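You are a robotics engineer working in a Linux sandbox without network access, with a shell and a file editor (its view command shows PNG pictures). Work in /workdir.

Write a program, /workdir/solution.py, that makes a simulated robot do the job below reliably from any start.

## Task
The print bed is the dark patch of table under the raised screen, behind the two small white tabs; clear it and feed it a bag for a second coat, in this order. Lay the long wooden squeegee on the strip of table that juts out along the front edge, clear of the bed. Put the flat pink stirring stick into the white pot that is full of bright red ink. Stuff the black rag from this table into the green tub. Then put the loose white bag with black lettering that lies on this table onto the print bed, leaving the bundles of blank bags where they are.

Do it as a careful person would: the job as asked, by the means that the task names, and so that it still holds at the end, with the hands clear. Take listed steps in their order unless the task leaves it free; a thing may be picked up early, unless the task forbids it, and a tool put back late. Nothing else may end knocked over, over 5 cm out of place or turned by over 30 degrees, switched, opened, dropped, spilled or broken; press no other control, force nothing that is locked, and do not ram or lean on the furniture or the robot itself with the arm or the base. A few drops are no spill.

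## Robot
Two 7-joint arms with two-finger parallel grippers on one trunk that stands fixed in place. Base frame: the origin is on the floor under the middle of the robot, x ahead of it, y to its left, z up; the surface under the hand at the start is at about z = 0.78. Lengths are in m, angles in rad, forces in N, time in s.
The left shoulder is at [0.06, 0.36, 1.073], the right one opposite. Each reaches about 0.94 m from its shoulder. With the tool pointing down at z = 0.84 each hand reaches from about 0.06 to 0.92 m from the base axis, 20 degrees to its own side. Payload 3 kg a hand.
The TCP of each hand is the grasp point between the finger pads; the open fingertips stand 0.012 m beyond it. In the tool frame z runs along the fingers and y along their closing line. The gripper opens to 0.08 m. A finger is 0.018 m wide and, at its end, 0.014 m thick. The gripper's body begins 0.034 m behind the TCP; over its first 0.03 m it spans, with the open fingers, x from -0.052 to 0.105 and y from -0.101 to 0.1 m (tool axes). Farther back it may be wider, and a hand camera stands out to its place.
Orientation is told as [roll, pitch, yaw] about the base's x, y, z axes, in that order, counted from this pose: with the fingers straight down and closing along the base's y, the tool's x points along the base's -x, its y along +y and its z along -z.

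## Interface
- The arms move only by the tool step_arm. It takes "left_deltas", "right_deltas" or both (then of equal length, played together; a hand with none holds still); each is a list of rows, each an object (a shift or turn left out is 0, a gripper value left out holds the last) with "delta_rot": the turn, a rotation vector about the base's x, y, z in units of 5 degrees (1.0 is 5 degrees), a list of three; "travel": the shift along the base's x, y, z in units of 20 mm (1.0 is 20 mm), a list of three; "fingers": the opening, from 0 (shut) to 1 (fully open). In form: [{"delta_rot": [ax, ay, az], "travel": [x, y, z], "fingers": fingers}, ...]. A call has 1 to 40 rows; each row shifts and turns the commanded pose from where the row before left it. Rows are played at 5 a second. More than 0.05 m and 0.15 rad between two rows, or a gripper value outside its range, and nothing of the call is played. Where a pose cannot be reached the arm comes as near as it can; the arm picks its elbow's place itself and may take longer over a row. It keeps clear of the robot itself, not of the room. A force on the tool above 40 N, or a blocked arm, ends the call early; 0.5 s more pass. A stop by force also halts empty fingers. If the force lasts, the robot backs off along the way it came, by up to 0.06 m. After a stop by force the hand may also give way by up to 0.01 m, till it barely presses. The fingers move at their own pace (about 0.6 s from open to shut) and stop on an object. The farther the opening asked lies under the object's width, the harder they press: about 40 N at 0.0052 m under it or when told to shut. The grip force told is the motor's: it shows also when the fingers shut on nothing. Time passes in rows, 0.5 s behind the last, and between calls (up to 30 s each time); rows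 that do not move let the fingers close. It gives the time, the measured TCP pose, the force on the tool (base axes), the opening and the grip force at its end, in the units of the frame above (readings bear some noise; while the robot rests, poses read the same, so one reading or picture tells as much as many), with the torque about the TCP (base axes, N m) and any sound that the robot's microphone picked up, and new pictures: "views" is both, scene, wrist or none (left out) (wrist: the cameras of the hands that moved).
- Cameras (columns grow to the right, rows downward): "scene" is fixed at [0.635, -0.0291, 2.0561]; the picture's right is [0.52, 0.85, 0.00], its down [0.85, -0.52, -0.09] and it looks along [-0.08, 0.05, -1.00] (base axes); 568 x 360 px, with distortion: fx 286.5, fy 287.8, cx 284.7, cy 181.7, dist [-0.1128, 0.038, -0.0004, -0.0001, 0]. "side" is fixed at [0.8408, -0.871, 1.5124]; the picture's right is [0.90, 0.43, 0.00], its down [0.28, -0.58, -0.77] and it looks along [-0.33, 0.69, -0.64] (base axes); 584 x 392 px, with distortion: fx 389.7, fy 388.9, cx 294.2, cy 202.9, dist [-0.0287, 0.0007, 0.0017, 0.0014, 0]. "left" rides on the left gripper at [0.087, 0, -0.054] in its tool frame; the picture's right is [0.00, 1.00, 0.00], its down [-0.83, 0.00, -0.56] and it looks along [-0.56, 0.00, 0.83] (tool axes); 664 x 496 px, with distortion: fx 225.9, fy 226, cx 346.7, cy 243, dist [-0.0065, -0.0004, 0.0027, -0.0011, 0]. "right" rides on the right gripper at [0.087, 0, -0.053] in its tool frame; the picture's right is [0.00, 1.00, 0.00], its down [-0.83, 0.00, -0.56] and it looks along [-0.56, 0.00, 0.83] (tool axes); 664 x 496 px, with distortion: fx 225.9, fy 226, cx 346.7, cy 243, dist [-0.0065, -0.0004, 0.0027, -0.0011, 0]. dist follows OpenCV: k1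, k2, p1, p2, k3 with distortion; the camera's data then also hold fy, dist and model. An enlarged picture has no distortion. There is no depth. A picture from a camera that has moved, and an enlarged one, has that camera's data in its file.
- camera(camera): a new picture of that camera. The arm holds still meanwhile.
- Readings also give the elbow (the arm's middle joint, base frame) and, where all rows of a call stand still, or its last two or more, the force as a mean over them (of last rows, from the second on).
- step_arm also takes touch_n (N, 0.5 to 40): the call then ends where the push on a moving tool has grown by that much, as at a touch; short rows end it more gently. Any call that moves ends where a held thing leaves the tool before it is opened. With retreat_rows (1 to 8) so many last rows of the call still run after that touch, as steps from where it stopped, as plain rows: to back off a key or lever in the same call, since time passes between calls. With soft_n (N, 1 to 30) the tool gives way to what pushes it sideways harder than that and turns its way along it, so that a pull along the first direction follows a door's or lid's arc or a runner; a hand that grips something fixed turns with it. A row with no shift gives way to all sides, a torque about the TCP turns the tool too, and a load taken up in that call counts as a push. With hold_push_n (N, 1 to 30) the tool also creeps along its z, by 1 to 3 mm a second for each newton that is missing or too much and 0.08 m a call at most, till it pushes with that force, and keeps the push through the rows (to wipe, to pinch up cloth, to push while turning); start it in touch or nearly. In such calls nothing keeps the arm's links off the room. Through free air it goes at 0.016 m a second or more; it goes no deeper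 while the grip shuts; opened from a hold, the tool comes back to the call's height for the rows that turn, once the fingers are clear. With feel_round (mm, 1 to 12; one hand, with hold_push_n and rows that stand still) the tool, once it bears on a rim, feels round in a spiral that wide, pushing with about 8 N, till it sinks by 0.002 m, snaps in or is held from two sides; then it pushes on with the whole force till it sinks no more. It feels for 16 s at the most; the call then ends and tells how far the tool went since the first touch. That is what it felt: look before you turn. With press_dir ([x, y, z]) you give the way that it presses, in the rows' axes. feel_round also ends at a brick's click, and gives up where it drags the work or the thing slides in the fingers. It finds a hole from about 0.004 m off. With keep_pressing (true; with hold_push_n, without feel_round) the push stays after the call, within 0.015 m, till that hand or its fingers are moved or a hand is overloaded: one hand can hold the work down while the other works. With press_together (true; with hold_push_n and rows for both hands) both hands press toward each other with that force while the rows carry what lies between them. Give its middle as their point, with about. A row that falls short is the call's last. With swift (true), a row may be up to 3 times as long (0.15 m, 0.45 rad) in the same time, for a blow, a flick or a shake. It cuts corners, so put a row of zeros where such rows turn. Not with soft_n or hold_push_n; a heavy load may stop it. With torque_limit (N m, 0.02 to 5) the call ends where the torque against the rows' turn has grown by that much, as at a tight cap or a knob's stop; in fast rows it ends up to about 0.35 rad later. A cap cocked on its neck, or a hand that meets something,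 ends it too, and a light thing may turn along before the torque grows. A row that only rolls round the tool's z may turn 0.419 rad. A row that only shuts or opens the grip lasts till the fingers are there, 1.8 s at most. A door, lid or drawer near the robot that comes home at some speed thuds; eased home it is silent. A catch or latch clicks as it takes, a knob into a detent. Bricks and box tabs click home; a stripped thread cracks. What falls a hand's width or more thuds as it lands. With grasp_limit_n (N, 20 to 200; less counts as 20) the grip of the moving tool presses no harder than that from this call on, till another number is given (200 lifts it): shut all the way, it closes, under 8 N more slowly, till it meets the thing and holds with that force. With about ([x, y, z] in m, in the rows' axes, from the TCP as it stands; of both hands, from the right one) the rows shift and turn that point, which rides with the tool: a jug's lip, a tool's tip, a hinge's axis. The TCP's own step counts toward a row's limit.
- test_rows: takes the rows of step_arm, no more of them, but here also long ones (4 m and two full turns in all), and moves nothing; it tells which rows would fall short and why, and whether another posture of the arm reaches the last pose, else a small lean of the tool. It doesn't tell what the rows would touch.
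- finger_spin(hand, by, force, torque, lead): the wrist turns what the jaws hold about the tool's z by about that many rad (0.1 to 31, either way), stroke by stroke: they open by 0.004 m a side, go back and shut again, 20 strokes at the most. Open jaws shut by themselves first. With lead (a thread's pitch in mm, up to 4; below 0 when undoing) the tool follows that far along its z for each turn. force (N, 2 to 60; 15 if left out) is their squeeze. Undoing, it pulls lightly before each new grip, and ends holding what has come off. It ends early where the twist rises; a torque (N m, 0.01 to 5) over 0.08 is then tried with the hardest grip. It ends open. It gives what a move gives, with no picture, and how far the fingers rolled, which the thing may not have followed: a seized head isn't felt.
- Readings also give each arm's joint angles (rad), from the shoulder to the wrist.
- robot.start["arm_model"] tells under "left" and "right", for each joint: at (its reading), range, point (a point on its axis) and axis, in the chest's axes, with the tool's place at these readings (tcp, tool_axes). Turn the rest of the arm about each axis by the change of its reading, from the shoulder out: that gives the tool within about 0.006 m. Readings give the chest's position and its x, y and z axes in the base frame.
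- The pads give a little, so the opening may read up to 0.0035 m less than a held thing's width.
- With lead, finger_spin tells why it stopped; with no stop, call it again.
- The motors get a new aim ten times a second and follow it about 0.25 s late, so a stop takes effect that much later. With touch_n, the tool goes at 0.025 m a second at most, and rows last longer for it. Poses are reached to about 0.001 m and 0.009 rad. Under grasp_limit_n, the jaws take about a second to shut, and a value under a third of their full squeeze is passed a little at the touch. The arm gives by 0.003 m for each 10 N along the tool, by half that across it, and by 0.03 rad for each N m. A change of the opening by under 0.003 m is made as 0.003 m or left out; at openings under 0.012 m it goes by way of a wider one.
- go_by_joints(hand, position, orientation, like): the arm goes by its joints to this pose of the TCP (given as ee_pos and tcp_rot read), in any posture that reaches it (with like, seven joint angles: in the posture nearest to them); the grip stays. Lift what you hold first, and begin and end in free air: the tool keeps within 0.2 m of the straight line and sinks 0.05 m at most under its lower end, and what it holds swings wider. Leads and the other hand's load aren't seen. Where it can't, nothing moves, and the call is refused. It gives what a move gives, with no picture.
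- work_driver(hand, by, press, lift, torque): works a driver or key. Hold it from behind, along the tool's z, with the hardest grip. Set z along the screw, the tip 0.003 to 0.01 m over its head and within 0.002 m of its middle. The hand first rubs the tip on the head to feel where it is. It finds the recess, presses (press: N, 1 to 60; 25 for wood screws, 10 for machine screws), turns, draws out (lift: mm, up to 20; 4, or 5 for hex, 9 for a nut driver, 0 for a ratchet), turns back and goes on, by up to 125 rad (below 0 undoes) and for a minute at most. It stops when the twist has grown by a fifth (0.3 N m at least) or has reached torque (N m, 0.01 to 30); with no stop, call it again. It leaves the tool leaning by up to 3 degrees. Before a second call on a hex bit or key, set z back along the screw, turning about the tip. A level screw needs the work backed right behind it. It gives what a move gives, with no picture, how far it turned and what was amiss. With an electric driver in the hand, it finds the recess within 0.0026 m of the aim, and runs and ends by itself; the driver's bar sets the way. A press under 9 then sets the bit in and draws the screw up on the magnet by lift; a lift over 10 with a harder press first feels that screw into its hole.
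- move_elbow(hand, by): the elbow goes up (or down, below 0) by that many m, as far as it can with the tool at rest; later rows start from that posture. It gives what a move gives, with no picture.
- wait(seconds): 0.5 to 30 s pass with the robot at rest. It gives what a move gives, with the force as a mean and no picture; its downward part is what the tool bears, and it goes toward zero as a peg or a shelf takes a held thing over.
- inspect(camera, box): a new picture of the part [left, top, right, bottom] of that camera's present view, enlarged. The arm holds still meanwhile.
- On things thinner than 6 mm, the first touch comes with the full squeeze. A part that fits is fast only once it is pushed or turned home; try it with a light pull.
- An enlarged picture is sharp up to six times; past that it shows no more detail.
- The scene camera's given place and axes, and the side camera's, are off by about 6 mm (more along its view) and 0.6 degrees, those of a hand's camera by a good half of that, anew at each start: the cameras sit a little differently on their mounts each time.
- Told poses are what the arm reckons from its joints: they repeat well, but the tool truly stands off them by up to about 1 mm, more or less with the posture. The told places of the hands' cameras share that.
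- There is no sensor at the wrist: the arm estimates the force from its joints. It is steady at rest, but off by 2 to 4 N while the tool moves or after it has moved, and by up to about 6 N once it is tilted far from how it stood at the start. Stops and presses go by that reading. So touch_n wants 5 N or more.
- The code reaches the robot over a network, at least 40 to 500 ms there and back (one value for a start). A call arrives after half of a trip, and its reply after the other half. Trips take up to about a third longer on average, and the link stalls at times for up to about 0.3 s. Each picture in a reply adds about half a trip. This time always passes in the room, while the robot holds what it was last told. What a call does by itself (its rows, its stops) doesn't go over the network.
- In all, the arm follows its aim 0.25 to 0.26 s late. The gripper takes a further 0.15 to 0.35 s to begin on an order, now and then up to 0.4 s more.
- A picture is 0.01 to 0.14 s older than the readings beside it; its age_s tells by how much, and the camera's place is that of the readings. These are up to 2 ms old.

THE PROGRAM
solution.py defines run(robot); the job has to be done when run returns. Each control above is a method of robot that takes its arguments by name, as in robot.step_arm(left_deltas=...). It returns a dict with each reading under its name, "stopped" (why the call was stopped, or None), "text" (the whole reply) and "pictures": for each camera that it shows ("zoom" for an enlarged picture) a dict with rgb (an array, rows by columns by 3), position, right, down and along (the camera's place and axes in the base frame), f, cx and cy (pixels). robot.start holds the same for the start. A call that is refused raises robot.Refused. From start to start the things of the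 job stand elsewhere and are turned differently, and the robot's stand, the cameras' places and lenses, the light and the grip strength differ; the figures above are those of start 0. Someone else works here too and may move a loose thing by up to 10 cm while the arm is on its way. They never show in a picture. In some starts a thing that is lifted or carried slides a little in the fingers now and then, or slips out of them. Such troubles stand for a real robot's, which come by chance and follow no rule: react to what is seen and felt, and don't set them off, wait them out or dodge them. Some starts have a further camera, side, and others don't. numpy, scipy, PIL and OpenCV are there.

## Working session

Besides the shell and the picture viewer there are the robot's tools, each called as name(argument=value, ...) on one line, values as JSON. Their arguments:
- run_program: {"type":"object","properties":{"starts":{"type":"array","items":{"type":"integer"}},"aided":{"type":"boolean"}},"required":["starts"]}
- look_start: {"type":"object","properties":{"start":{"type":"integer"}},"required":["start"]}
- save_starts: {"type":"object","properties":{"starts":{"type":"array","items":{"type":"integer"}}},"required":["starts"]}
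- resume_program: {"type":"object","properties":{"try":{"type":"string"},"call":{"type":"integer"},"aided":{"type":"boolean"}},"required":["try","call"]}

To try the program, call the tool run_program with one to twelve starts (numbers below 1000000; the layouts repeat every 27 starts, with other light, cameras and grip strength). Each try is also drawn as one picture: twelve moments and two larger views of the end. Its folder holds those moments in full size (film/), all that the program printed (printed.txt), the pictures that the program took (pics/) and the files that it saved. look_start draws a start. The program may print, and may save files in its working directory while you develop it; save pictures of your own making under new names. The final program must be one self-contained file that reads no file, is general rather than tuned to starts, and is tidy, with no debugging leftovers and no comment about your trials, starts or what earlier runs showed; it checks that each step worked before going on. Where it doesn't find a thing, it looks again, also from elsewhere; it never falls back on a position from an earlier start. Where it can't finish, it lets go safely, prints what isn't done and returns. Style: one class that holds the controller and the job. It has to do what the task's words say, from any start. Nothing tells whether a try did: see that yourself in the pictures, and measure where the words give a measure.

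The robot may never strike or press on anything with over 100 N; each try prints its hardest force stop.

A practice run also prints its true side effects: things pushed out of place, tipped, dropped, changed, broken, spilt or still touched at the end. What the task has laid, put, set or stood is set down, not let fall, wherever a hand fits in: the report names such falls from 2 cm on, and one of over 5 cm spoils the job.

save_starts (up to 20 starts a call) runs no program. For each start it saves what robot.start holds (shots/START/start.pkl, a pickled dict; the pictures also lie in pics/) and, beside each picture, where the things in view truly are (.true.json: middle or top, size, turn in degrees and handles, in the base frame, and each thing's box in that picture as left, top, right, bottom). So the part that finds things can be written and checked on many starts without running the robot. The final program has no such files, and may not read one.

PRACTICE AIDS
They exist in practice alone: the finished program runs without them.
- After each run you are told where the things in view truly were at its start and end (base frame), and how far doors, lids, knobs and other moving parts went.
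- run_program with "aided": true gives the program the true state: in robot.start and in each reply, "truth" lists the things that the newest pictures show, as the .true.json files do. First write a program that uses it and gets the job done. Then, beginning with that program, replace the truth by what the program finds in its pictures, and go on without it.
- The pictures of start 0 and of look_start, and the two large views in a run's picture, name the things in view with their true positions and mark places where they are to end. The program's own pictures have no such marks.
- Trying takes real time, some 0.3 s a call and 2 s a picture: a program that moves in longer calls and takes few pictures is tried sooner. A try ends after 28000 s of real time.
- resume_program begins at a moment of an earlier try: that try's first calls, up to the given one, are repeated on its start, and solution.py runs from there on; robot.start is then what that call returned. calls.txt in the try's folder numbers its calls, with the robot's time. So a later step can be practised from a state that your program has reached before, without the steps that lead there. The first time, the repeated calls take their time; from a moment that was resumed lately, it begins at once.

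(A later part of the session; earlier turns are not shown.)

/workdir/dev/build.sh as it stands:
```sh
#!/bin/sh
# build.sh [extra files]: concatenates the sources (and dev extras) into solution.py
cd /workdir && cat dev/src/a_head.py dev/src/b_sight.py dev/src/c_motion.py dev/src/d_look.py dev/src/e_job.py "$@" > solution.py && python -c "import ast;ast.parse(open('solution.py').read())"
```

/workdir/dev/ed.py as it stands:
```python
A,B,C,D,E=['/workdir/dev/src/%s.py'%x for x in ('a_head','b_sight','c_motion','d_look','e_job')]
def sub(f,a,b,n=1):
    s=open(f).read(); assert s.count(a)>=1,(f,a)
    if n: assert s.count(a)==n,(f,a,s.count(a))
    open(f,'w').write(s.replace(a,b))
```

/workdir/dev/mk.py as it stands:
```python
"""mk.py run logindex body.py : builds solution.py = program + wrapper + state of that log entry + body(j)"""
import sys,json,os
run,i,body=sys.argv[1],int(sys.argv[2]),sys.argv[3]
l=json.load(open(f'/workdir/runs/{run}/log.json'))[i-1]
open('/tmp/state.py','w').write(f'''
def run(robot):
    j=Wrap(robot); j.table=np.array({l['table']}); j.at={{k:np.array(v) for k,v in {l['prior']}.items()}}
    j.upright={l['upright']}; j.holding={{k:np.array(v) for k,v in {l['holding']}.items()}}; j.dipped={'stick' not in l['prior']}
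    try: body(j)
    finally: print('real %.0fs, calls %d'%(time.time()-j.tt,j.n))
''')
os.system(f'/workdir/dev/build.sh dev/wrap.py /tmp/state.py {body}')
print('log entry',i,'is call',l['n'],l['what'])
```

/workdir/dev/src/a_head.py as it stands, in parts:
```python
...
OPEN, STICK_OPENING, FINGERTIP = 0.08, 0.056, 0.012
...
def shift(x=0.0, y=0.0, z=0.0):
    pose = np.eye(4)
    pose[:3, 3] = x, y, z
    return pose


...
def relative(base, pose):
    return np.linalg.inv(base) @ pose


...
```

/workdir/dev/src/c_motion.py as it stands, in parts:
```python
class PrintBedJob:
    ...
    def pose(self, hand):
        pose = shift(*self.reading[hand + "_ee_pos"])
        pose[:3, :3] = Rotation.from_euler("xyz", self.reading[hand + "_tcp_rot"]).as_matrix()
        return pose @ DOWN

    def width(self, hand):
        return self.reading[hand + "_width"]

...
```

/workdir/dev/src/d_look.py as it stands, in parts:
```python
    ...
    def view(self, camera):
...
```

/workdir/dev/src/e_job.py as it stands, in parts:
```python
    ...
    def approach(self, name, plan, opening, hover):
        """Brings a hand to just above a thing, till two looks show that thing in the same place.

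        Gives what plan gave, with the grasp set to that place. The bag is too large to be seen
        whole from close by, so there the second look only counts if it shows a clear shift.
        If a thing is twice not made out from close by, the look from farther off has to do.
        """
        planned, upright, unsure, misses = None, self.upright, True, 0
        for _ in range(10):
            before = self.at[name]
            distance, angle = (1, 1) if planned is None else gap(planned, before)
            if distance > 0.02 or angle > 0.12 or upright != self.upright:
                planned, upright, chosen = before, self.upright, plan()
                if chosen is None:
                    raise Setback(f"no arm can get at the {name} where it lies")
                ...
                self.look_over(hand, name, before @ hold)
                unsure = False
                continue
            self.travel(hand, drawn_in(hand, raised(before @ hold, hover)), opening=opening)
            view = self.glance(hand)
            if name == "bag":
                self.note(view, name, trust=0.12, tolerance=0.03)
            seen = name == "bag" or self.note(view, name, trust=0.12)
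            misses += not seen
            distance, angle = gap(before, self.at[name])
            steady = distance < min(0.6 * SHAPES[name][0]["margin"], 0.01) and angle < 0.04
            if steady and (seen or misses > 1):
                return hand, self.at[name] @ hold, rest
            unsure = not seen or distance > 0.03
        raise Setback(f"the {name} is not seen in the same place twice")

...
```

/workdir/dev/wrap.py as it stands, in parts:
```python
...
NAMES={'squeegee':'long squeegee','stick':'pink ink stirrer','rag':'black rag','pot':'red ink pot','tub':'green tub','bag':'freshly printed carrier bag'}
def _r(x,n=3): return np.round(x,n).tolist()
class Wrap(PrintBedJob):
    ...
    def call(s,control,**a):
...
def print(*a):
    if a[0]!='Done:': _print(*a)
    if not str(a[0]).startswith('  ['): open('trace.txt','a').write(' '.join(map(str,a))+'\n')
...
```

run_program(starts=[107,110,111,112,113,114,115,116,117,118])

```text
start 107: the program ran to its end; ended at 351 s after 158 calls; force stops 0; side effects: none; picture: runs/033_start107/film.png
truly, at the start (base frame, m): long squeegee middle [0.637, -0.094, 0.822], turned -88.0 degrees; table front strip top [0.425, -0.595, 0.78], turned -90.0 degrees; pink ink stirrer middle [0.887, -0.157, 0.783], turned -36.0 degrees; red ink pot middle [0.518, -0.069, 0.828], turned 32.0 degrees; black rag middle [0.809, -0.332, 0.789], its own corners [[0.741, -0.384, 0.78], [0.873, -0.389, 0.78], [0.88, -0.267, 0.78], [0.728, -0.268, 0.784]], 72% lying open; green tub middle [0.479, -0.533, 0.835], turned -45.0 degrees; freshly printed carrier bag middle [0.813, 0.413, 0.812], its own corners [[0.842, 0.755, 0.819], [0.491, 0.33, 0.78], [0.781, 0.08, 0.78], [1.133, 0.495, 0.782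]], 100% lying open; print bed top [0.842, -0.143, 0.78], turned -90.0 degrees; lid middle [0.827, -0.566, 1.008], turned 4.0 degrees; green ink pot middle [0.725, -0.6, 0.828], turned -50.0 degrees; large thinner bottle middle [0.827, -0.566, 0.896], turned 4.0 degrees
truly, at the end (base frame, m): long squeegee middle [0.413, -0.275, 0.79], turned -90.0 degrees; table front strip top [0.425, -0.595, 0.78], turned -90.0 degrees; pink ink stirrer middle [0.505, -0.074, 0.854], turned 17.0 degrees; red ink pot middle [0.522, -0.069, 0.828], turned 33.0 degrees; black rag middle [0.487, -0.539, 0.811], its own corners [[0.452, -0.506, 0.784], [0.476, -0.559, 0.792], [0.531, -0.531, 0.784], [0.537, -0.53, 0.8]], 24% lying open; green tub middle [0.479, -0.533, 0.835], turned -45.0 degrees; freshly printed carrier bag middle [0.839, -0.142, 0.78], its own corners [[0.644, 0.141, 0.78], [0.635, -0.419, 0.78], [1.035, -0.425, 0.78], [1.043, 0.135, 0.78]], 100% lying open; print bed top [0.842, -0.143, 0.78], turned -90.0 degrees
truly, parts that move: printing screen turns from 0 (shut) to 100 (open) degrees: 100 at the start, 100 to 100 on the way, 100 at the end
  [11 30s 47s] note#5 right squeegee   moved 0.030 0 BIG up
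  [41 95s 145s] STOP stopped in row 3 (right hand): the held thing left the tool; the commanded pose is now the measured one
  [41 95s 145s] MOVE FAILED right 0.003 0.002 goal [0.813, 0.301, -0.218, 1.419, -0.002, 0.524] span 0.673 q [0.497, 1.018, -0.209, 1.175, -0.412, 0.728, -1.817]  turn about the tool's z of: [4.363, -1.92] | chest position: [0.0002, -0.0001, 1.0731] | chest ax
putting the stick into the red ink: what the right hand held has slipped out of it
  [64 140s 197s] STOP stopped in row 4 (right hand): the held thing left the tool; the commanded pose is now the measured one
  [64 140s 197s] MOVE FAILED right 0.000 0.002 goal [0.814, 0.304, -0.218, 1.411, 0.006, 0.525] span 0.677 q [0.503, 1.025, -0.209, 1.15, -0.408, 0.756, -1.815] allow a turn about the tool's z of: [4.363, -1.92] | chest position: [0.0001, -0.0001, 1.0731] | ch
putting the stick into the red ink: what the right hand held has slipped out of it
real 793s, cpu 39s, calls 158, pictures 31, t 350

start 110: the program ran to its end; ended at 294 s after 132 calls; force stops 0; side effects: none; picture: runs/033_start110/film.png
truly, at the start (base frame, m): long squeegee middle [0.562, -0.016, 0.822], turned 122.0 degrees; table front strip top [0.325, -0.545, 0.78], turned -90.0 degrees; pink ink stirrer middle [0.768, -0.014, 0.783], turned 133.0 degrees; red ink pot middle [0.35, 0.064, 0.828], turned -167.0 degrees; black rag middle [0.709, -0.282, 0.789], its own corners [[0.641, -0.334, 0.78], [0.773, -0.339, 0.78], [0.78, -0.217, 0.78], [0.628, -0.218, 0.784]], 72% lying open; green tub middle [0.282, -0.442, 0.835], turned -163.0 degrees; freshly printed carrier bag middle [0.713, 0.463, 0.812], its own corners [[0.742, 0.805, 0.819], [0.391, 0.38, 0.78], [0.681, 0.13,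 0.78], [1.033, 0.545, 0.782]], 100% lying open; print bed top [0.742, -0.093, 0.78], turned -90.0 degrees; lid middle [0.727, -0.516, 1.008], turned 4.0 degrees; large thinner bottle middle [0.727, -0.516, 0.896], turned 4.0 degrees
truly, at the end (base frame, m): long squeegee middle [0.325, -0.187, 0.79], turned 90.0 degrees; table front strip top [0.325, -0.545, 0.78], turned -90.0 degrees; pink ink stirrer middle [0.335, 0.056, 0.854], turned -151.0 degrees; red ink pot middle [0.35, 0.064, 0.828], turned -167.0 degrees; black rag middle [0.28, -0.443, 0.816], its own corners [[0.244, -0.424, 0.784], [0.278, -0.496, 0.784], [0.28, -0.435, 0.787], [0.3, -0.431, 0.784]], 23% lying open; green tub middle [0.282, -0.442, 0.835], turned -163.0 degrees; freshly printed carrier bag middle [0.764, -0.099, 0.78], its own corners [[0.564, 0.18, 0.78], [0.564, -0.379, 0.78], [0.964, -0.379, 0.78], [0.964, 0.181, 0.78]], 100% lying open; print bed top [0.742, -0.093, 0.78], turned -90.0 degrees
truly, parts that move: printing screen turns from 0 (shut) to 100 (open) degrees: 100 at the start, 100 to 100 on the way, 100 at the end; middle wing screw turns from 0 (shut) to 180 (open) degrees: -0 at the start, -0 to -0 on the way, -0 at the end; right wing screw turns from 0 (shut) to 180 (open) degrees: -0 at the start, -0 to -0 on the way, -0 at the end
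real 741s, cpu 33s, calls 132, pictures 26, t 294

start 111: the program ran to its end; ended at 261 s after 118 calls; force stops 0; side effects: none; picture: runs/033_start111/film.png
truly, at the start (base frame, m): long squeegee middle [0.548, -0.029, 0.821], turned 92.0 degrees; table front strip top [0.325, -0.545, 0.78], turned -90.0 degrees; pink ink stirrer middle [0.789, -0.145, 0.783], turned 32.0 degrees; red ink pot middle [0.311, -0.124, 0.828], turned -179.0 degrees; black rag middle [0.709, -0.282, 0.789], its own corners [[0.641, -0.334, 0.78], [0.773, -0.339, 0.78], [0.78, -0.217, 0.78], [0.628, -0.218, 0.784]], 72% lying open; green tub middle [0.386, -0.498, 0.835], turned -36.0 degrees; freshly printed carrier bag middle [0.713, 0.463, 0.812], its own corners [[0.742, 0.805, 0.819], [0.391, 0.38, 0.78], [0.681, 0.13, 0.78], [1.033, 0.545, 0.782]], 100% lying open; print bed top [0.742, -0.093, 0.78], turned -90.0 degrees; lid middle [0.727, -0.516, 1.008], turned 4.0 degrees; large thinner bottle middle [0.727, -0.516, 0.896], turned 4.0 degrees; green ink pot middle [0.625, -0.55, 0.828], turned -50.0 degrees; red tool tin middle [0.85, -0.503, 0.865], turned -85.0 degrees; black ink pot middle [0.53, -0.695, 0.823], turned 30.0 degrees; stained mixing pot middle [0.735, -0.65, 0.823], turned 70.0 degrees; lid middle [0.84, -0.635, 0.883], turned -110.0 degrees
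truly, at the end (base frame, m): long squeegee middle [0.327, -0.876, 0.79], turned 88.0 degrees; table front strip top [0.325, -0.545, 0.78], turned -90.0 degrees; pink ink stirrer middle [0.293, -0.134, 0.854], turned 31.0 degrees; red ink pot middle [0.309, -0.125, 0.828], turned -178.0 degrees; black rag middle [0.392, -0.499, 0.805], its own corners [[0.329, -0.521, 0.848], [0.435, -0.491, 0.784], [0.427, -0.492, 0.784], [0.386, -0.446, 0.792]], 31% lying open; green tub middle [0.386, -0.498, 0.835], turned -36.0 degrees; freshly printed carrier bag middle [0.741, -0.09, 0.78], its own corners [[0.541, 0.19, 0.78], [0.541, -0.37, 0.78], [0.941, -0.37, 0.78], [0.941, 0.19, 0.78]], 100% lying open; print bed top [0.742, -0.093, 0.78], turned -90.0 degrees
truly, parts that move: printing screen turns from 0 (shut) to 100 (open) degrees: 100 at the start, 100 to 100 on the way, 100 at the end
real 680s, cpu 36s, calls 118, pictures 24, t 260

start 112: the program ran to its end; ended at 269 s after 121 calls; force stops 0; side effects: none; picture: runs/033_start112/film.png
truly, at the start (base frame, m): long squeegee middle [0.605, 0.013, 0.821], turned 14.0 degrees; table front strip top [0.375, -0.595, 0.78], turned -90.0 degrees; pink ink stirrer middle [0.883, 0.027, 0.783], turned 28.0 degrees; red ink pot middle [0.288, 0.072, 0.828], turned -9.0 degrees; black rag middle [0.759, -0.332, 0.789], its own corners [[0.69, -0.384, 0.78], [0.823, -0.389, 0.78], [0.83, -0.268, 0.78], [0.678, -0.268, 0.784]], 72% lying open; green tub middle [0.481, -0.44, 0.835], turned -106.0 degrees; freshly printed carrier bag middle [0.763, 0.413, 0.812], its own corners [[0.792, 0.755, 0.819], [0.441, 0.33, 0.78], [0.731, 0.08, 0.78], [1.083, 0.495, 0.782]], 100%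 lying open; print bed top [0.792, -0.143, 0.78], turned -90.0 degrees
truly, at the end (base frame, m): long squeegee middle [0.408, -0.146, 0.79], turned 89.0 degrees; table front strip top [0.375, -0.595, 0.78], turned -90.0 degrees; pink ink stirrer middle [0.277, 0.061, 0.854], turned 45.0 degrees; red ink pot middle [0.29, 0.074, 0.828], turned -9.0 degrees; black rag middle [0.486, -0.453, 0.816], its own corners [[0.458, -0.476, 0.784], [0.518, -0.469, 0.784], [0.525, -0.443, 0.784], [0.51, -0.407, 0.784]], 24% lying open; green tub middle [0.481, -0.44, 0.835], turned -106.0 degrees; freshly printed carrier bag middle [0.794, -0.156, 0.78], its own corners [[0.588, 0.12, 0.78], [0.6, -0.439, 0.78], [0.999, -0.432, 0.78], [0.988, 0.128, 0.78]], 100% lying open; print bed top [0.792, -0.143, 0.78], turned -90.0 degrees
truly, parts that move: printing screen turns from 0 (shut) to 100 (open) degrees: 100 at the start, 100 to 100 on the way, 100 at the end
real 658s, cpu 26s, calls 121, pictures 25, t 269

start 113: the program ran to its end; ended at 247 s after 113 calls; force stops 0; side effects: none; picture: runs/033_start113/film.png
truly, at the start (base frame, m): long squeegee middle [0.609, -0.08, 0.821], turned 10.0 degrees; table front strip top [0.375, -0.595, 0.78], turned -90.0 degrees; pink ink stirrer middle [0.883, -0.09, 0.783], turned -149.0 degrees; red ink pot middle [0.469, 0.07, 0.828], turned -56.0 degrees; black rag middle [0.759, -0.332, 0.789], its own corners [[0.691, -0.384, 0.78], [0.823, -0.389, 0.78], [0.83, -0.267, 0.78], [0.678, -0.268, 0.784]], 72% lying open; green tub middle [0.399, -0.518, 0.835], turned 80.0 degrees; freshly printed carrier bag middle [0.763, 0.413, 0.812], its own corners [[0.792, 0.755, 0.819], [0.441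, 0.33, 0.78], [0.731, 0.08, 0.78], [1.083, 0.495, 0.782]], 100% lying open; print bed top [0.792, -0.143, 0.78], turned -90.0 degrees; lid middle [0.777, -0.566, 1.008], turned 4.0 degrees; large thinner bottle middle [0.777, -0.566, 0.896], turned 4.0 degrees; green ink pot middle [0.675, -0.6, 0.828], turned -50.0 degrees
truly, at the end (base frame, m): long squeegee middle [0.377, -0.204, 0.79], turned 91.0 degrees; table front strip top [0.375, -0.595, 0.78], turned -90.0 degrees; pink ink stirrer middle [0.453, 0.061, 0.854], turned -151.0 degrees; red ink pot middle [0.469, 0.07, 0.828], turned -56.0 degrees; black rag middle [0.402, -0.521, 0.814], its own corners [[0.353, -0.55, 0.784], [0.397, -0.561, 0.784], [0.423, -0.536, 0.784], [0.448, -0.521, 0.784]], 24% lying open; green tub middle [0.399, -0.518, 0.835], turned 80.0 degrees; freshly printed carrier bag middle [0.794, -0.142, 0.78], its own corners [[0.591, 0.136, 0.78], [0.597, -0.424, 0.78], [0.997, -0.42, 0.78], [0.991, 0.14, 0.78]], 100% lying open; print bed top [0.792, -0.143, 0.78], turned -90.0 degrees
truly, parts that move: printing screen turns from 0 (shut) to 100 (open) degrees: 100 at the start, 100 to 100 on the way, 100 at the end
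real 657s, cpu 24s, calls 113, pictures 23, t 246

start 114: the program ran to its end; ended at 251 s after 123 calls; force stops 0; side effects: none; picture: runs/033_start114/film.png
truly, at the start (base frame, m): long squeegee middle [0.654, -0.152, 0.822], turned -34.0 degrees; table front strip top [0.325, -0.645, 0.78], turned -90.0 degrees; pink ink stirrer middle [0.897, -0.256, 0.783], turned -177.0 degrees; red ink pot middle [0.373, -0.065, 0.828], turned -48.0 degrees; black rag middle [0.709, -0.382, 0.789], its own corners [[0.64, -0.434, 0.78], [0.773, -0.439, 0.78], [0.78, -0.318, 0.78], [0.628, -0.318, 0.784]], 72% lying open; green tub middle [0.34, -0.297, 0.835], turned 66.0 degrees; freshly printed carrier bag middle [0.713, 0.363, 0.812], its own corners [[0.742, 0.705, 0.819], [0.391, 0.28, 0.78], [0.681, 0.03, 0.78], [1.033, 0.445, 0.782]], 100% lying open; print bed top [0.742, -0.193, 0.78], turned -90.0 degrees
truly, at the end (base frame, m): long squeegee middle [0.319, -0.576, 0.79], turned -88.0 degrees; table front strip top [0.325, -0.645, 0.78], turned -90.0 degrees; pink ink stirrer middle [0.359, -0.077, 0.854], turned -149.0 degrees; red ink pot middle [0.373, -0.065, 0.828], turned -48.0 degrees; black rag middle [0.341, -0.303, 0.807], its own corners [[0.284, -0.299, 0.784], [0.299, -0.31, 0.784], [0.319, -0.319, 0.794], [0.373, -0.262, 0.788]], 24% lying open; green tub middle [0.34, -0.297, 0.835], turned 66.0 degrees; freshly printed carrier bag middle [0.745, -0.18, 0.78], its own corners [[0.541, 0.097, 0.78], [0.549, -0.463, 0.78], [0.949, -0.458, 0.78], [0.941, 0.102, 0.78]], 100% lying open; print bed top [0.742, -0.193, 0.78], turned -90.0 degrees
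truly, parts that move: printing screen turns from 0 (shut) to 100 (open) degrees: 100 at the start, 100 to 100 on the way, 100 at the end
real 632s, cpu 28s, calls 123, pictures 24, t 251

start 115: the program ran to its end; ended at 474 s after 219 calls; force stops 1, the hardest at 40 N; side effects: none; picture: runs/033_start115/film.png
truly, at the start (base frame, m): long squeegee middle [0.846, 0.042, 0.821], turned -24.0 degrees; table front strip top [0.325, -0.545, 0.78], turned -90.0 degrees; pink ink stirrer middle [0.854, -0.097, 0.783], turned 172.0 degrees; red ink pot middle [0.243, -0.071, 0.828], turned -124.0 degrees; black rag middle [0.709, -0.282, 0.789], its own corners [[0.641, -0.334, 0.78], [0.773, -0.339, 0.78], [0.78, -0.217, 0.78], [0.628, -0.218, 0.784]], 72% lying open; green tub middle [0.314, -0.234, 0.835], turned 173.0 degrees; freshly printed carrier bag middle [0.713, 0.463, 0.812], its own corners [[0.742, 0.805, 0.819], [0.391, 0.38, 0.78], [0.681, 0.13, 0.78], [1.033, 0.545, 0.782]], 100% lying open; print bed top [0.742, -0.093, 0.78], turned -90.0 degrees; lid middle [0.727, -0.516, 1.008], turned 4.0 degrees
truly, at the end (base frame, m): long squeegee middle [0.332, -0.662, 0.79], turned -93.0 degrees; table front strip top [0.325, -0.545, 0.78], turned -90.0 degrees; pink ink stirrer middle [0.23, -0.082, 0.854], turned -135.0 degrees; red ink pot middle [0.243, -0.071, 0.828], turned -124.0 degrees; black rag middle [0.313, -0.213, 0.808], its own corners [[0.279, -0.195, 0.793], [0.264, -0.208, 0.784], [0.361, -0.256, 0.784], [0.352, -0.219, 0.784]], 26% lying open; green tub middle [0.314, -0.234, 0.835], turned 173.0 degrees; freshly printed carrier bag middle [0.767, -0.097, 0.78], its own corners [[0.571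, 0.186, 0.78], [0.563, -0.374, 0.78], [0.963, -0.379, 0.78], [0.971, 0.181, 0.78]], 100% lying open; print bed top [0.742, -0.093, 0.78], turned -90.0 degrees
truly, parts that move: printing screen turns from 0 (shut) to 100 (open) degrees: 100 at the start, 100 to 100 on the way, 100 at the end
  [23 50s 76s] STOP stopped in row 3 (left hand): the held thing left the tool; the commanded pose is now the measured one
  [23 50s 76s] MOVE FAILED left 0.001 0.003 goal [0.825, -0.383, -0.192, -2.375, -0.005, 0.424] span 0.661 q [0.326, 0.927, 0.075, 1.286, -0.101, 0.508, -3.107]  allow a turn about the tool's z of: [0.873, -5.76] | chest position: [-0.0001, -0.0001, 1.073] | c
laying the squeegee on the front strip: what the left hand held has slipped out of it
  [60 131s 190s] note#13 right squeegee   moved 0.038 1 BIG up
  [65 140s 204s] note#14 right squeegee   moved 0.038 1 BIG up
  [71 152s 218s] note#15 right squeegee   moved 0.037 1 BIG up
  [80 178s 256s] note#17 right squeegee   moved 0.032 1 BIG up
  [84 186s 271s] note#18 right squeegee   moved 0.041 1 BIG up
  [87 193s 283s] note#19 right squeegee   moved 0.036 1 BIG up
  [91 200s 296s] note#20 right squeegee   moved 0.036 1 BIG up
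  [94 207s 308s] note#21 right squeegee   moved 0.036 1 BIG up
laying the squeegee on the front strip: the squeegee is not seen in the same place twice
  [111 243s 360s] STOP stopped in row 8 (right hand): the held thing left the tool; the commanded pose is now the measured one
  [111 243s 360s] SOUND .0001, 1.0]] | heard: thud | stopped in row 8 (right hand): the held thing left the tool; the commanded pose is now the meas
  [111 243s 360s] MOVE FAILED right 0.742 1.042 goal [0.466, -0.979, -0.209, -1.384, 0.611, 0.0] span 0.33 q [0.354, 0.194, 0.171, 2.025, -0.023, 0.883, 1.227] t the tool's z of: [0.873, -5.411] | chest position: [-0.0001, -0.0, 1.073] | chest axes: [[1.0, 0.0
laying the squeegee on the front strip: what the right hand held has slipped out of it
  [127 275s 404s] STOP stopped in row 1 (right hand): the force on the tool passed its limit at 40 N (the readings are from after the stop); the commanded pose is now the measured one
  [131 286s 421s] STOP stopped in row 1 (right hand): the held thing left the tool; the commanded pose is now the measured one
laying the squeegee on the front strip: what the right hand held has slipped out of it
real 890s, cpu 84s, calls 219, pictures 45, t 474

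start 116: the program ran to its end; ended at 263 s after 119 calls; force stops 0; side effects: none; picture: runs/033_start116/film.png
truly, at the start (base frame, m): long squeegee middle [0.677, -0.073, 0.821], turned -94.0 degrees; table front strip top [0.375, -0.595, 0.78], turned -90.0 degrees; pink ink stirrer middle [0.769, -0.089, 0.783], turned 101.0 degrees; red ink pot middle [0.354, -0.073, 0.828], turned -33.0 degrees; black rag middle [0.759, -0.332, 0.789], its own corners [[0.691, -0.384, 0.78], [0.823, -0.389, 0.78], [0.83, -0.267, 0.78], [0.678, -0.268, 0.784]], 72% lying open; green tub middle [0.322, -0.618, 0.835], turned -150.0 degrees; freshly printed carrier bag middle [0.763, 0.413, 0.812], its own corners [[0.792, 0.755, 0.819], [0.441, 0.33, 0.78], [0.731, 0.08, 0.78], [1.083, 0.495, 0.782]], 100% lying open; print bed top [0.792, -0.143, 0.78], turned -90.0 degrees; lid middle [0.777, -0.566, 1.008], turned 4.0 degrees; large thinner bottle middle [0.777, -0.566, 0.896], turned 4.0 degrees; green ink pot middle [0.675, -0.6, 0.828], turned -50.0 degrees
truly, at the end (base frame, m): long squeegee middle [0.37, -0.33, 0.79], turned -90.0 degrees; table front strip top [0.375, -0.595, 0.78], turned -90.0 degrees; pink ink stirrer middle [0.343, -0.06, 0.854], turned 136.0 degrees; red ink pot middle [0.354, -0.073, 0.828], turned -33.0 degrees; black rag middle [0.322, -0.617, 0.816], its own corners [[0.324, -0.666, 0.784], [0.347, -0.607, 0.795], [0.291, -0.572, 0.809], [0.27, -0.63, 0.784]], 27% lying open; green tub middle [0.322, -0.618, 0.835], turned -150.0 degrees; freshly printed carrier bag middle [0.8, -0.148, 0.78], its own corners [[0.6, 0.132, 0.78], [0.601, -0.428, 0.78], [1.0, -0.429, 0.78], [1.0, 0.131, 0.78]],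 100% lying open; print bed top [0.792, -0.143, 0.78], turned -90.0 degrees
truly, parts that move: left wing screw turns from 0 (shut) to 180 (open) degrees: -0 at the start, -0 to -0 on the way, -0 at the end; middle wing screw turns from 0 (shut) to 180 (open) degrees: -0 at the start, -0 to -0 on the way, -0 at the end; right wing screw turns from 0 (shut) to 180 (open) degrees: -0 at the start, -0 to -0 on the way, -0 at the end
real 682s, cpu 28s, calls 119, pictures 23, t 263

start 117: the program ran to its end; ended at 244 s after 116 calls; force stops 0; side effects: none; picture: runs/033_start117/film.png
truly, at the start (base frame, m): long squeegee middle [0.602, -0.151, 0.821], turned -166.0 degrees; table front strip top [0.325, -0.545, 0.78], turned -90.0 degrees; pink ink stirrer middle [0.871, -0.109, 0.783], turned 40.0 degrees; red ink pot middle [0.411, 0.003, 0.828], turned 15.0 degrees; black rag middle [0.709, -0.282, 0.789], its own corners [[0.641, -0.334, 0.78], [0.773, -0.339, 0.78], [0.78, -0.217, 0.78], [0.628, -0.218, 0.784]], 72% lying open; green tub middle [0.298, -0.28, 0.835], turned 40.0 degrees; freshly printed carrier bag middle [0.713, 0.463, 0.812], its own corners [[0.742, 0.805, 0.819], [0.391, 0.38, 0.78], [0.681, 0.13, 0.78], [1.033, 0.545, 0.782]], 100% lying open; print bed top [0.742, -0.093, 0.78], turned -90.0 degrees; lid middle [0.727, -0.516, 1.008], turned 4.0 degrees; large thinner bottle middle [0.727, -0.516, 0.896], turned 4.0 degrees; green ink pot middle [0.625, -0.55, 0.828], turned -50.0 degrees; black ink pot middle [0.53, -0.695, 0.823], turned 30.0 degrees; red tool tin middle [0.85, -0.503, 0.865], turned -85.0 degrees; stained mixing pot middle [0.735, -0.65, 0.823], turned 70.0 degrees
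truly, at the end (base frame, m): long squeegee middle [0.285, -0.584, 0.79], turned -91.0 degrees; table front strip top [0.325, -0.545, 0.78], turned -90.0 degrees; pink ink stirrer middle [0.395, -0.006, 0.854], turned 30.0 degrees; red ink pot middle [0.411, 0.003, 0.828], turned 15.0 degrees; black rag middle [0.299, -0.28, 0.811], its own corners [[0.26, -0.321, 0.788], [0.291, -0.331, 0.784], [0.323, -0.3, 0.784], [0.3, -0.255, 0.784]], 25% lying open; green tub middle [0.298, -0.28, 0.835], turned 40.0 degrees; freshly printed carrier bag middle [0.749, -0.09, 0.78], its own corners [[0.546, 0.188, 0.78], [0.552, -0.372, 0.78], [0.951, -0.368, 0.78], [0.946, 0.192, 0.78]], 100% lying open; print bed top [0.742, -0.093, 0.78], turned -90.0 degrees
truly, parts that move: middle wing screw turns from 0 (shut) to 180 (open) degrees: -0 at the start, -0 to -0 on the way, -0 at the end; printing screen turns from 0 (shut) to 100 (open) degrees: 100 at the start, 100 to 100 on the way, 100 at the end; right wing screw turns from 0 (shut) to 180 (open) degrees: -0 at the start, -0 to -0 on the way, -0 at the end; left wing screw turns from 0 (shut) to 180 (open) degrees: -0 at the start, -0 to -0 on the way, -0 at the end
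real 632s, cpu 29s, calls 116, pictures 24, t 244

start 118: the program ran to its end; ended at 317 s after 131 calls; force stops 0; side effects: none; picture: runs/033_start118/film.png
truly, at the start (base frame, m): long squeegee middle [0.681, 0.305, 0.821], turned 54.0 degrees; table front strip top [0.757, -0.156, 0.78], turned -45.0 degrees; pink ink stirrer middle [0.829, 0.626, 0.783], turned -155.0 degrees; red ink pot middle [0.322, 0.343, 0.828], turned -158.0 degrees; black rag middle [0.843, 0.302, 0.789], its own corners [[0.83, 0.217, 0.78], [0.928, 0.307, 0.78], [0.847, 0.398, 0.78], [0.74, 0.29, 0.784]], 72% lying open; green tub middle [0.463, 0.117, 0.835], turned 81.0 degrees; freshly printed carrier bag middle [0.318, 0.832, 0.812], its own corners [[0.096, 1.094, 0.819], [0.15, 0.545, 0.78], [0.531, 0.574, 0.78], [0.486, 1.116, 0.782]], 100% lying open; print bed top [0.732, 0.459, 0.78], turned -45.0 degrees
truly, at the end (base frame, m): long squeegee middle [0.677, -0.064, 0.79], turned 135.0 degrees; table front strip top [0.757, -0.156, 0.78], turned -45.0 degrees; pink ink stirrer middle [0.304, 0.341, 0.854], turned -178.0 degrees; red ink pot middle [0.322, 0.343, 0.828], turned -158.0 degrees; black rag middle [0.463, 0.107, 0.809], its own corners [[0.416, 0.078, 0.849], [0.491, 0.115, 0.806], [0.462, 0.165, 0.784], [0.438, 0.128, 0.787]], 25% lying open; green tub middle [0.463, 0.117, 0.835], turned 81.0 degrees; freshly printed carrier bag middle [0.745, 0.456, 0.781], its own corners [[0.407, 0.52, 0.78], [0.795, 0.116, 0.78], [1.08, 0.392, 0.786], [0.696, 0.797, 0.78]], 100% lying open; print bed top [0.732, 0.459, 0.78], turned -45.0 degrees
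truly, parts that move: printing screen turns from 0 (shut) to 100 (open) degrees: 100 at the start, 100 to 100 on the way, 100 at the end; right wing screw turns from 0 (shut) to 180 (open) degrees: -0 at the start, -0 to -0 on the way, -0 at the end
putting the stick into the red ink: the fingers did not get hold of the stick
real 2637s, cpu 27s, calls 131, pictures 27, t 316
```

```bash
cd /workdir; sed -n '8,62p' runs/033_start115/trace.txt | cut -c1-135; echo; grep -n "stick" runs/033_start118/trace.txt | cut -c1-130; grep -A1 "plan bag" runs/033_start118/trace.txt | cut -c1-130; cd dev; python s1.py squeegee 3 500 033_start115:13,14,15,22,25,26
```

```text
  [9 19s 32s] note#4 right bag   at [-0.036, 0.555, 50.19]
  [9 19s 32s] table [0.751, -0.1, -0.408] None corr [0.017, -0.004, -0.002]
Done: finding the things
  [11 29s 45s] joints right [-0.775, -0.745, -0.047, 2.307, -0.04, 1.578, -1.262]
  [12 32s 47s] joints left [-0.778, -0.744, -0.047, 2.306, -0.035, 1.574, -1.262]
  [13 32s 47s] plan squeegee left [0.84, -2.46] -> [0.56, -2.33]  0.2s
  [16 39s 56s] joints left [0.527, 0.6, -0.113, 1.264, -0.154, 0.932, -2.59]
  [17 39s 58s] note#5 left squeegee   moved 0.016 3 up
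  [19 41s 65s] note#6 left squeegee   moved 0.001 1 up
  [21 47s 71s] feel short 0.0011 z 0.8450 F [0.2, -1.5, 0.8]
  [22 49s 73s] take squeegee 0.0241 0.8455
  [23 50s 76s] STOP stopped in row 3 (left hand): the held thing left the tool; the commanded pose is now the measured one
  [23 50s 76s] MOVE FAILED left 0.001 0.003 goal [0.825, -0.383, -0.192, -2.375, -0.005, 0.424] span 0.661 q [0.326, 0.927, 0.075, 1.28
laying the squeegee on the front strip: what the left hand held has slipped out of it
  [27 65s 92s] joints right [0.319, 0.124, 0.052, 1.339, 0.091, 1.904, 0.401]
  [28 65s 96s] note#7 right squeegee   up
  [30 74s 106s] joints right [-0.77, -0.745, -0.049, 2.306, -0.037, 1.576, -1.258]
  [31 74s 106s] plan squeegee left [0.84, -2.45] -> [0.56, -2.33]  0.2s
  [34 80s 116s] note#8 left squeegee   moved 0.017 4 up
  [36 82s 121s] note#9 left squeegee   moved 0.001 1 up
  [38 89s 126s] feel short 0.0004 z 0.8457 F [0.2, -1.2, -0.5]
  [39 90s 129s] take squeegee 0.0241 0.8459
  [44 100s 145s] feel short 0.0148 z 0.8458 F [1.4, -0.1, -2.2]
  [50 109s 157s] joints left [0.421, -0.25, 0.255, 2.381, -0.281, 0.705, -2.283]
  [51 109s 158s] note#11 left squeegee   moved 0.002 0 up
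  [53 118s 173s] plan squeegee right [0.64, 1.13] -> [0.47, 1.76]  3.9s
  [56 127s 182s] joints right [0.257, -0.023, 0.464, 2.36, -0.173, 0.414, -2.787]
  [57 127s 184s] note#12 right squeegee   moved 0.006 0 up
  [58 129s 186s] joints right [0.255, -0.023, 0.464, 2.36, -0.173, 0.414, -2.787]
  [60 131s 190s] note#13 right squeegee   moved 0.038 1 BIG up
  [61 131s 197s] plan squeegee right [0.66, 1.19] -> [0.47, 1.76]  3.4s
  [64 140s 202s] joints right [0.154, 0.017, 0.504, 2.318, -0.141, 0.412, -2.89]
  [65 140s 204s] note#14 right squeegee   moved 0.038 1 BIG up
  [66 146s 212s] joints right [0.154, 0.016, 0.504, 2.318, -0.141, 0.412, -2.89]
  [67 146s 212s] plan squeegee right [0.64, 1.13] -> [0.47, 1.76]  3.8s
  [68 148s 214s] joints right [0.154, 0.016, 0.504, 2.318, -0.141, 0.412, -2.89]
  [70 152s 217s] joints right [0.665, 0.431, 0.031, 1.862, -0.012, 0.85, -1.904]
  [71 152s 218s] note#15 right squeegee   moved 0.037 1 BIG up
  [72 152s 225s] plan squeegee right [0.66, -1.95] -> [0.47, -1.38]  3.8s
  [75 164s 233s] joints right [0.22, 0.342, 0.239, 1.585, 0.342, 1.278, 1.381]
  [76 164s 235s] note#16 right squeegee   moved 0.027 1 up
  [77 164s 245s] plan squeegee right [0.64, 1.14] -> [0.47, 1.76]  4.2s
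  [79 178s 254s] joints right [0.653, 0.438, 0.031, 1.848, -0.016, 0.855, -1.916]
  [80 178s 256s] note#17 right squeegee   moved 0.032 1 BIG up
  [81 178s 265s] plan squeegee right [0.66, 1.2] -> [0.47, 1.76]  4.5s
  [84 186s 271s] note#18 right squeegee   moved 0.041 1 BIG up
  [85 186s 279s] plan squeegee right [0.64, 1.12] -> [0.47, 1.76]  3.6s
  [87 193s 283s] note#19 right squeegee   moved 0.036 1 BIG up
  [88 193s 291s] plan squeegee right [0.66, 1.19] -> [0.47, 1.76]  3.6s
  [91 200s 296s] note#20 right squeegee   moved 0.036 1 BIG up
  [92 200s 304s] plan squeegee right [0.64, 1.13] -> [0.47, 1.76]  3.3s
  [94 207s 308s] note#21 right squeegee   moved 0.036 1 BIG up
laying the squeegee on the front strip: the squeegee is not seen in the same place twice
  [98 220s 326s] note#22 right squeegee   up
  [99 220s 334s] plan squeegee right [0.65, -1.99] -> [0.47, -1.38]  3.2s

4:  [7 16s 194s] note#4 left stick  
19:  [30 72s 822s] plan stick left [0.75, -2.22] -> [0.22, -2.25]  1.0s
20:  [33 80s 865s] note#9 left stick   moved 0.009 1
21:  [35 84s 884s] note#10 left stick   moved 0.001 1
23:  [41 97s 959s] take stick 0.0795 0.7956
24:putting the stick into the red ink: the fingers did not get hold of the stick
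26:  [46 107s 1031s] stick in pot? False
27:  [48 112s 1063s] note#12 left stick  
28:  [49 112s 1085s] plan stick left [0.69, -2.11] -> [0.21, -2.27]  2.5s
30:  [53 125s 1155s] note#13 left stick   moved 0.010 0
31:  [55 128s 1171s] note#14 left stick   moved 0.001 1
33:  [60 138s 1230s] take stick 0.0273 0.7959
35:  [65 146s 1287s] stick in hand changed 0.005 0.07 
39:  [74 168s 1440s] stick in pot? True
40:Done: putting the stick into the red ink
  [101 226s 1921s] plan bag left [0.48, -2.28] -> [0.77, -1.57] spot [-0.233, -0.135] open 0.00 len 0.30 lean 0 0.8s
  [102 228s 1934s] joints left [0.25, 0.035, 0.431, 2.035, -0.143, 1.243, -0.571]
--
  [116 271s 2310s] plan bag left [0.56, -0.56] -> [0.76, 0.08] spot [-0.163, 0.06] open 0.08 len 0.38 lean 0 1.2s
  [119 278s 2356s] note#24 left bag   moved 0.005 0 at [0.06, 0.369, 82.367]
```

View /workdir/out/m.png

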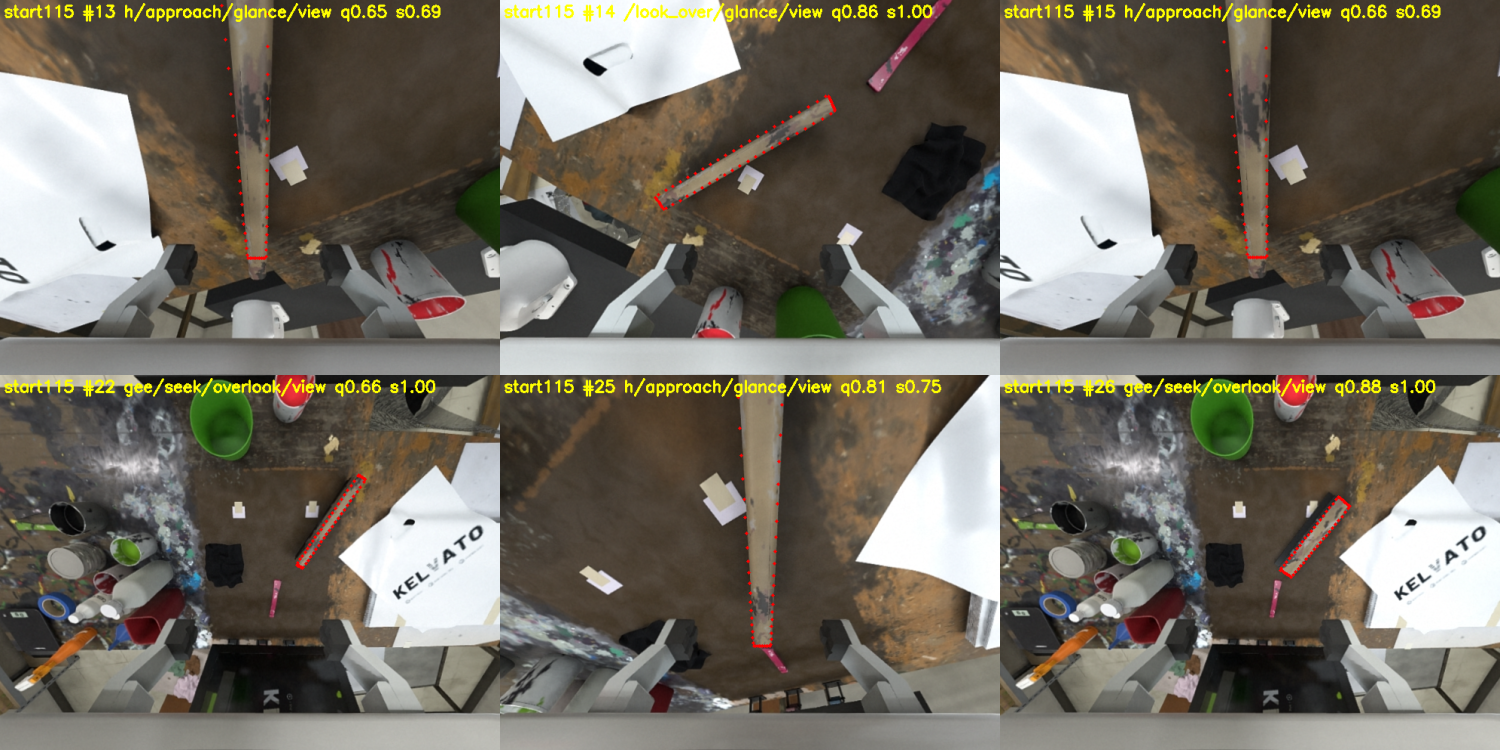

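```bash
cd /workdir; sed -n '63,100p' runs/033_start115/trace.txt | cut -c1-135; sed -n '120,133p' runs/033_start115/calls.txt; echo; sed -n '19,34p' runs/033_start118/trace.txt | cut -c1-130; cd dev; python s1.py stick 3 500 033_start118:9,10,12,13,14,15
```

```text
  [102 228s 340s] note#23 right squeegee   moved 0.008 0 up
  [104 230s 344s] note#24 right squeegee   moved 0.015 0 up
  [106 232s 347s] note#25 right squeegee   moved 0.002 0 up
  [108 238s 352s] feel short 0.0011 z 0.8450 F [0.5, -1.1, 0.5]
  [109 239s 355s] take squeegee 0.0241 0.8452
  [111 243s 360s] STOP stopped in row 8 (right hand): the held thing left the tool; the commanded pose is now the measured one
  [111 243s 360s] SOUND .0001, 1.0]] | heard: thud | stopped in row 8 (right hand): the held thing left the tool; the commanded pose is
  [111 243s 360s] MOVE FAILED right 0.742 1.042 goal [0.466, -0.979, -0.209, -1.384, 0.611, 0.0] span 0.33 q [0.354, 0.194, 0.171, 2.02
laying the squeegee on the front strip: what the right hand held has slipped out of it
  [114 251s 368s] joints right [-0.773, -0.742, -0.051, 2.306, -0.037, 1.576, -1.265]
  [116 257s 374s] joints right [0.309, 0.127, 0.066, 1.333, 0.084, 1.906, 0.403]
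  [117 257s 377s] note#26 right squeegee   lying
  [118 257s 386s] plan squeegee right [0.67, -1.99] -> [0.41, -1.53]  3.6s
  [121 265s 391s] note#27 right squeegee   moved 0.006 0 lying
  [123 268s 395s] note#28 right squeegee   moved 0.004 0 lying
  [126 274s 403s] feel short 0.0080 z 0.8009 F [0.7, -0.2, 1.8]
  [127 275s 404s] STOP stopped in row 1 (right hand): the force on the tool passed its limit at 40 N (the readings are from after the s
  [127 275s 404s] take squeegee 0.0615 0.8028
  [131 286s 421s] STOP stopped in row 1 (right hand): the held thing left the tool; the commanded pose is now the measured one
laying the squeegee on the front strip: what the right hand held has slipped out of it
  [133 290s 425s] joints right [-0.826, -0.211, 0.005, 2.615, -0.049, 0.773, 0.792]
  [136 298s 434s] joints right [0.304, 0.127, 0.072, 1.333, 0.084, 1.908, 0.403]
  [137 298s 437s] note#30 right squeegee   lying
Done: laying the squeegee on the front strip
  [138 298s 443s] plan stick right [0.78, 1.88] -> [0.3, 2.14]  2.5s
  [141 308s 450s] note#31 right stick   moved 0.013 1
  [143 310s 453s] note#32 right stick   moved 0.001 0
  [146 316s 460s] feel short 0.0076 z 0.7955 F [0.2, -0.2, 0.6]
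  [148 318s 463s] take stick 0.0276 0.7958
  [153 324s 476s] note#33 right pot   moved 0.021 0
  [153 324s 476s] stick in hand changed 0.004 0.05 
  [156 336s 512s] feel short 0.0024 z 0.9244 F [0.2, -1.4, 1.9]
  [157 336s 514s] note#34 right pot   moved 0.012 0
  [162 342s 526s] note#35 right pot   moved 0.010 0
  [162 342s 526s] stick in pot? True
Done: putting the stick into the red ink
  [163 346s 532s] joints right [0.976, -0.211, -0.026, 2.372, 0.099, 1.58, -3.004]
  [164 346s 532s] plan rag right [0.65, 0.58] -> [0.29, -0.44]  1.3s
120 265.3 s step_arm
121 265.4 s camera
122 267.8 s step_arm
123 267.9 s camera
124 269.4 s step_arm
125 273.0 s step_arm
126 274.4 s step_arm
127 275.4 s step_arm
128 276.6 s step_arm
129 285.0 s step_arm
130 285.1 s camera
131 285.6 s step_arm
132 287.6 s step_arm
133 289.6 s go_by_joints

  [30 72s 822s] plan stick left [0.75, -2.22] -> [0.22, -2.25]  1.0s
  [33 80s 865s] note#9 left stick   moved 0.009 1
  [35 84s 884s] note#10 left stick   moved 0.001 1
  [38 91s 926s] feel short 0.0076 z 0.7955 F [-1.0, 0.6, -0.7]
  [41 97s 959s] take stick 0.0795 0.7956
putting the stick into the red ink: the fingers did not get hold of the stick
  [46 107s 1031s] note#11 left pot   moved 0.009 0
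  [46 107s 1031s] stick in pot? False
  [48 112s 1063s] note#12 left stick  
  [49 112s 1085s] plan stick left [0.69, -2.11] -> [0.21, -2.27]  2.5s
  [52 125s 1152s] joints left [-0.236, 0.391, -0.152, 1.998, -0.171, 0.372, -2.721]
  [53 125s 1155s] note#13 left stick   moved 0.010 0
  [55 128s 1171s] note#14 left stick   moved 0.001 1
  [58 135s 1211s] feel short 0.0076 z 0.7955 F [-0.4, 0.2, 0.3]
  [60 138s 1230s] take stick 0.0273 0.7959
  [65 146s 1287s] note#15 left pot   moved 0.003 0
```

View /workdir/out/m.png

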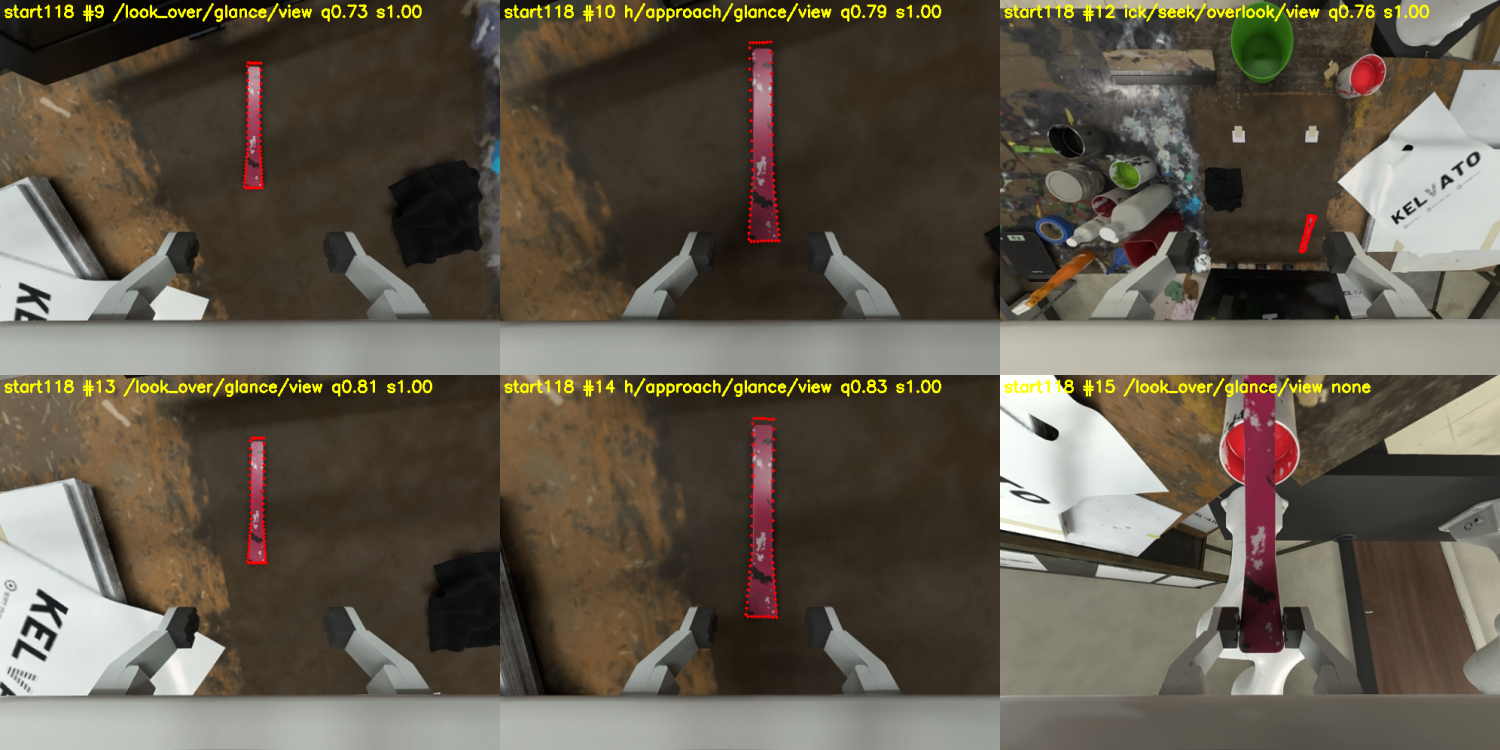

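```bash
cd /workdir/dev; cat > /tmp/e.py <<'EOF'
from ed import *
sub(E,'''            misses += not seen
''','''            misses += not seen
            along, across = relative(before, self.at[name])[:2, 3]
            if name == "squeegee" and abs(along) < 0.06 and abs(across) < 0.012:
                self.at[name] = self.at[name] @ shift(-along)
''')
sub(E,'''        Gives what plan gave, with the grasp set to that place. The bag is too large to be seen
        whole from close by, so there the second look only counts if it shows a clear shift.
        If a thing is twice not made out from close by, the look from farther off has to do.
''','''        Gives what plan gave, with the grasp set to that place. From close by, neither the whole
        bag nor both ends of the squeegee are in view, so only a clear shift of them counts. If a
        thing is twice not made out from there, the look from farther off has to do.
''')
EOF
PYTHONPATH=. python /tmp/e.py; cat > x9.py <<'EOF'
def body(j):
    h='right'
    def show(tag,r=None):
        print(tag,'w',j.width(h),'p',_r(j.pose(h)[:3,3],4),'F',j.reading[h+'_force'],'T',j.reading[h+'_torque'],r and r['stopped'])
    show('start')
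    for w in (.076,.072,.068,.064,.060,.056,0):
        r=j.call('step_arm',right_deltas=[{'fingers':w/OPEN}]); show(w,r)
    j.view(h); x=j.now.get(NAMES['squeegee']); print(x and (x['centre'],x['tilt']))
EOF
cd ..; python dev/mk.py 033_start115 28 dev/x9.py
```

```text
log entry 28 is call 123 lay_squeegee/approach/approach/glance/view
```

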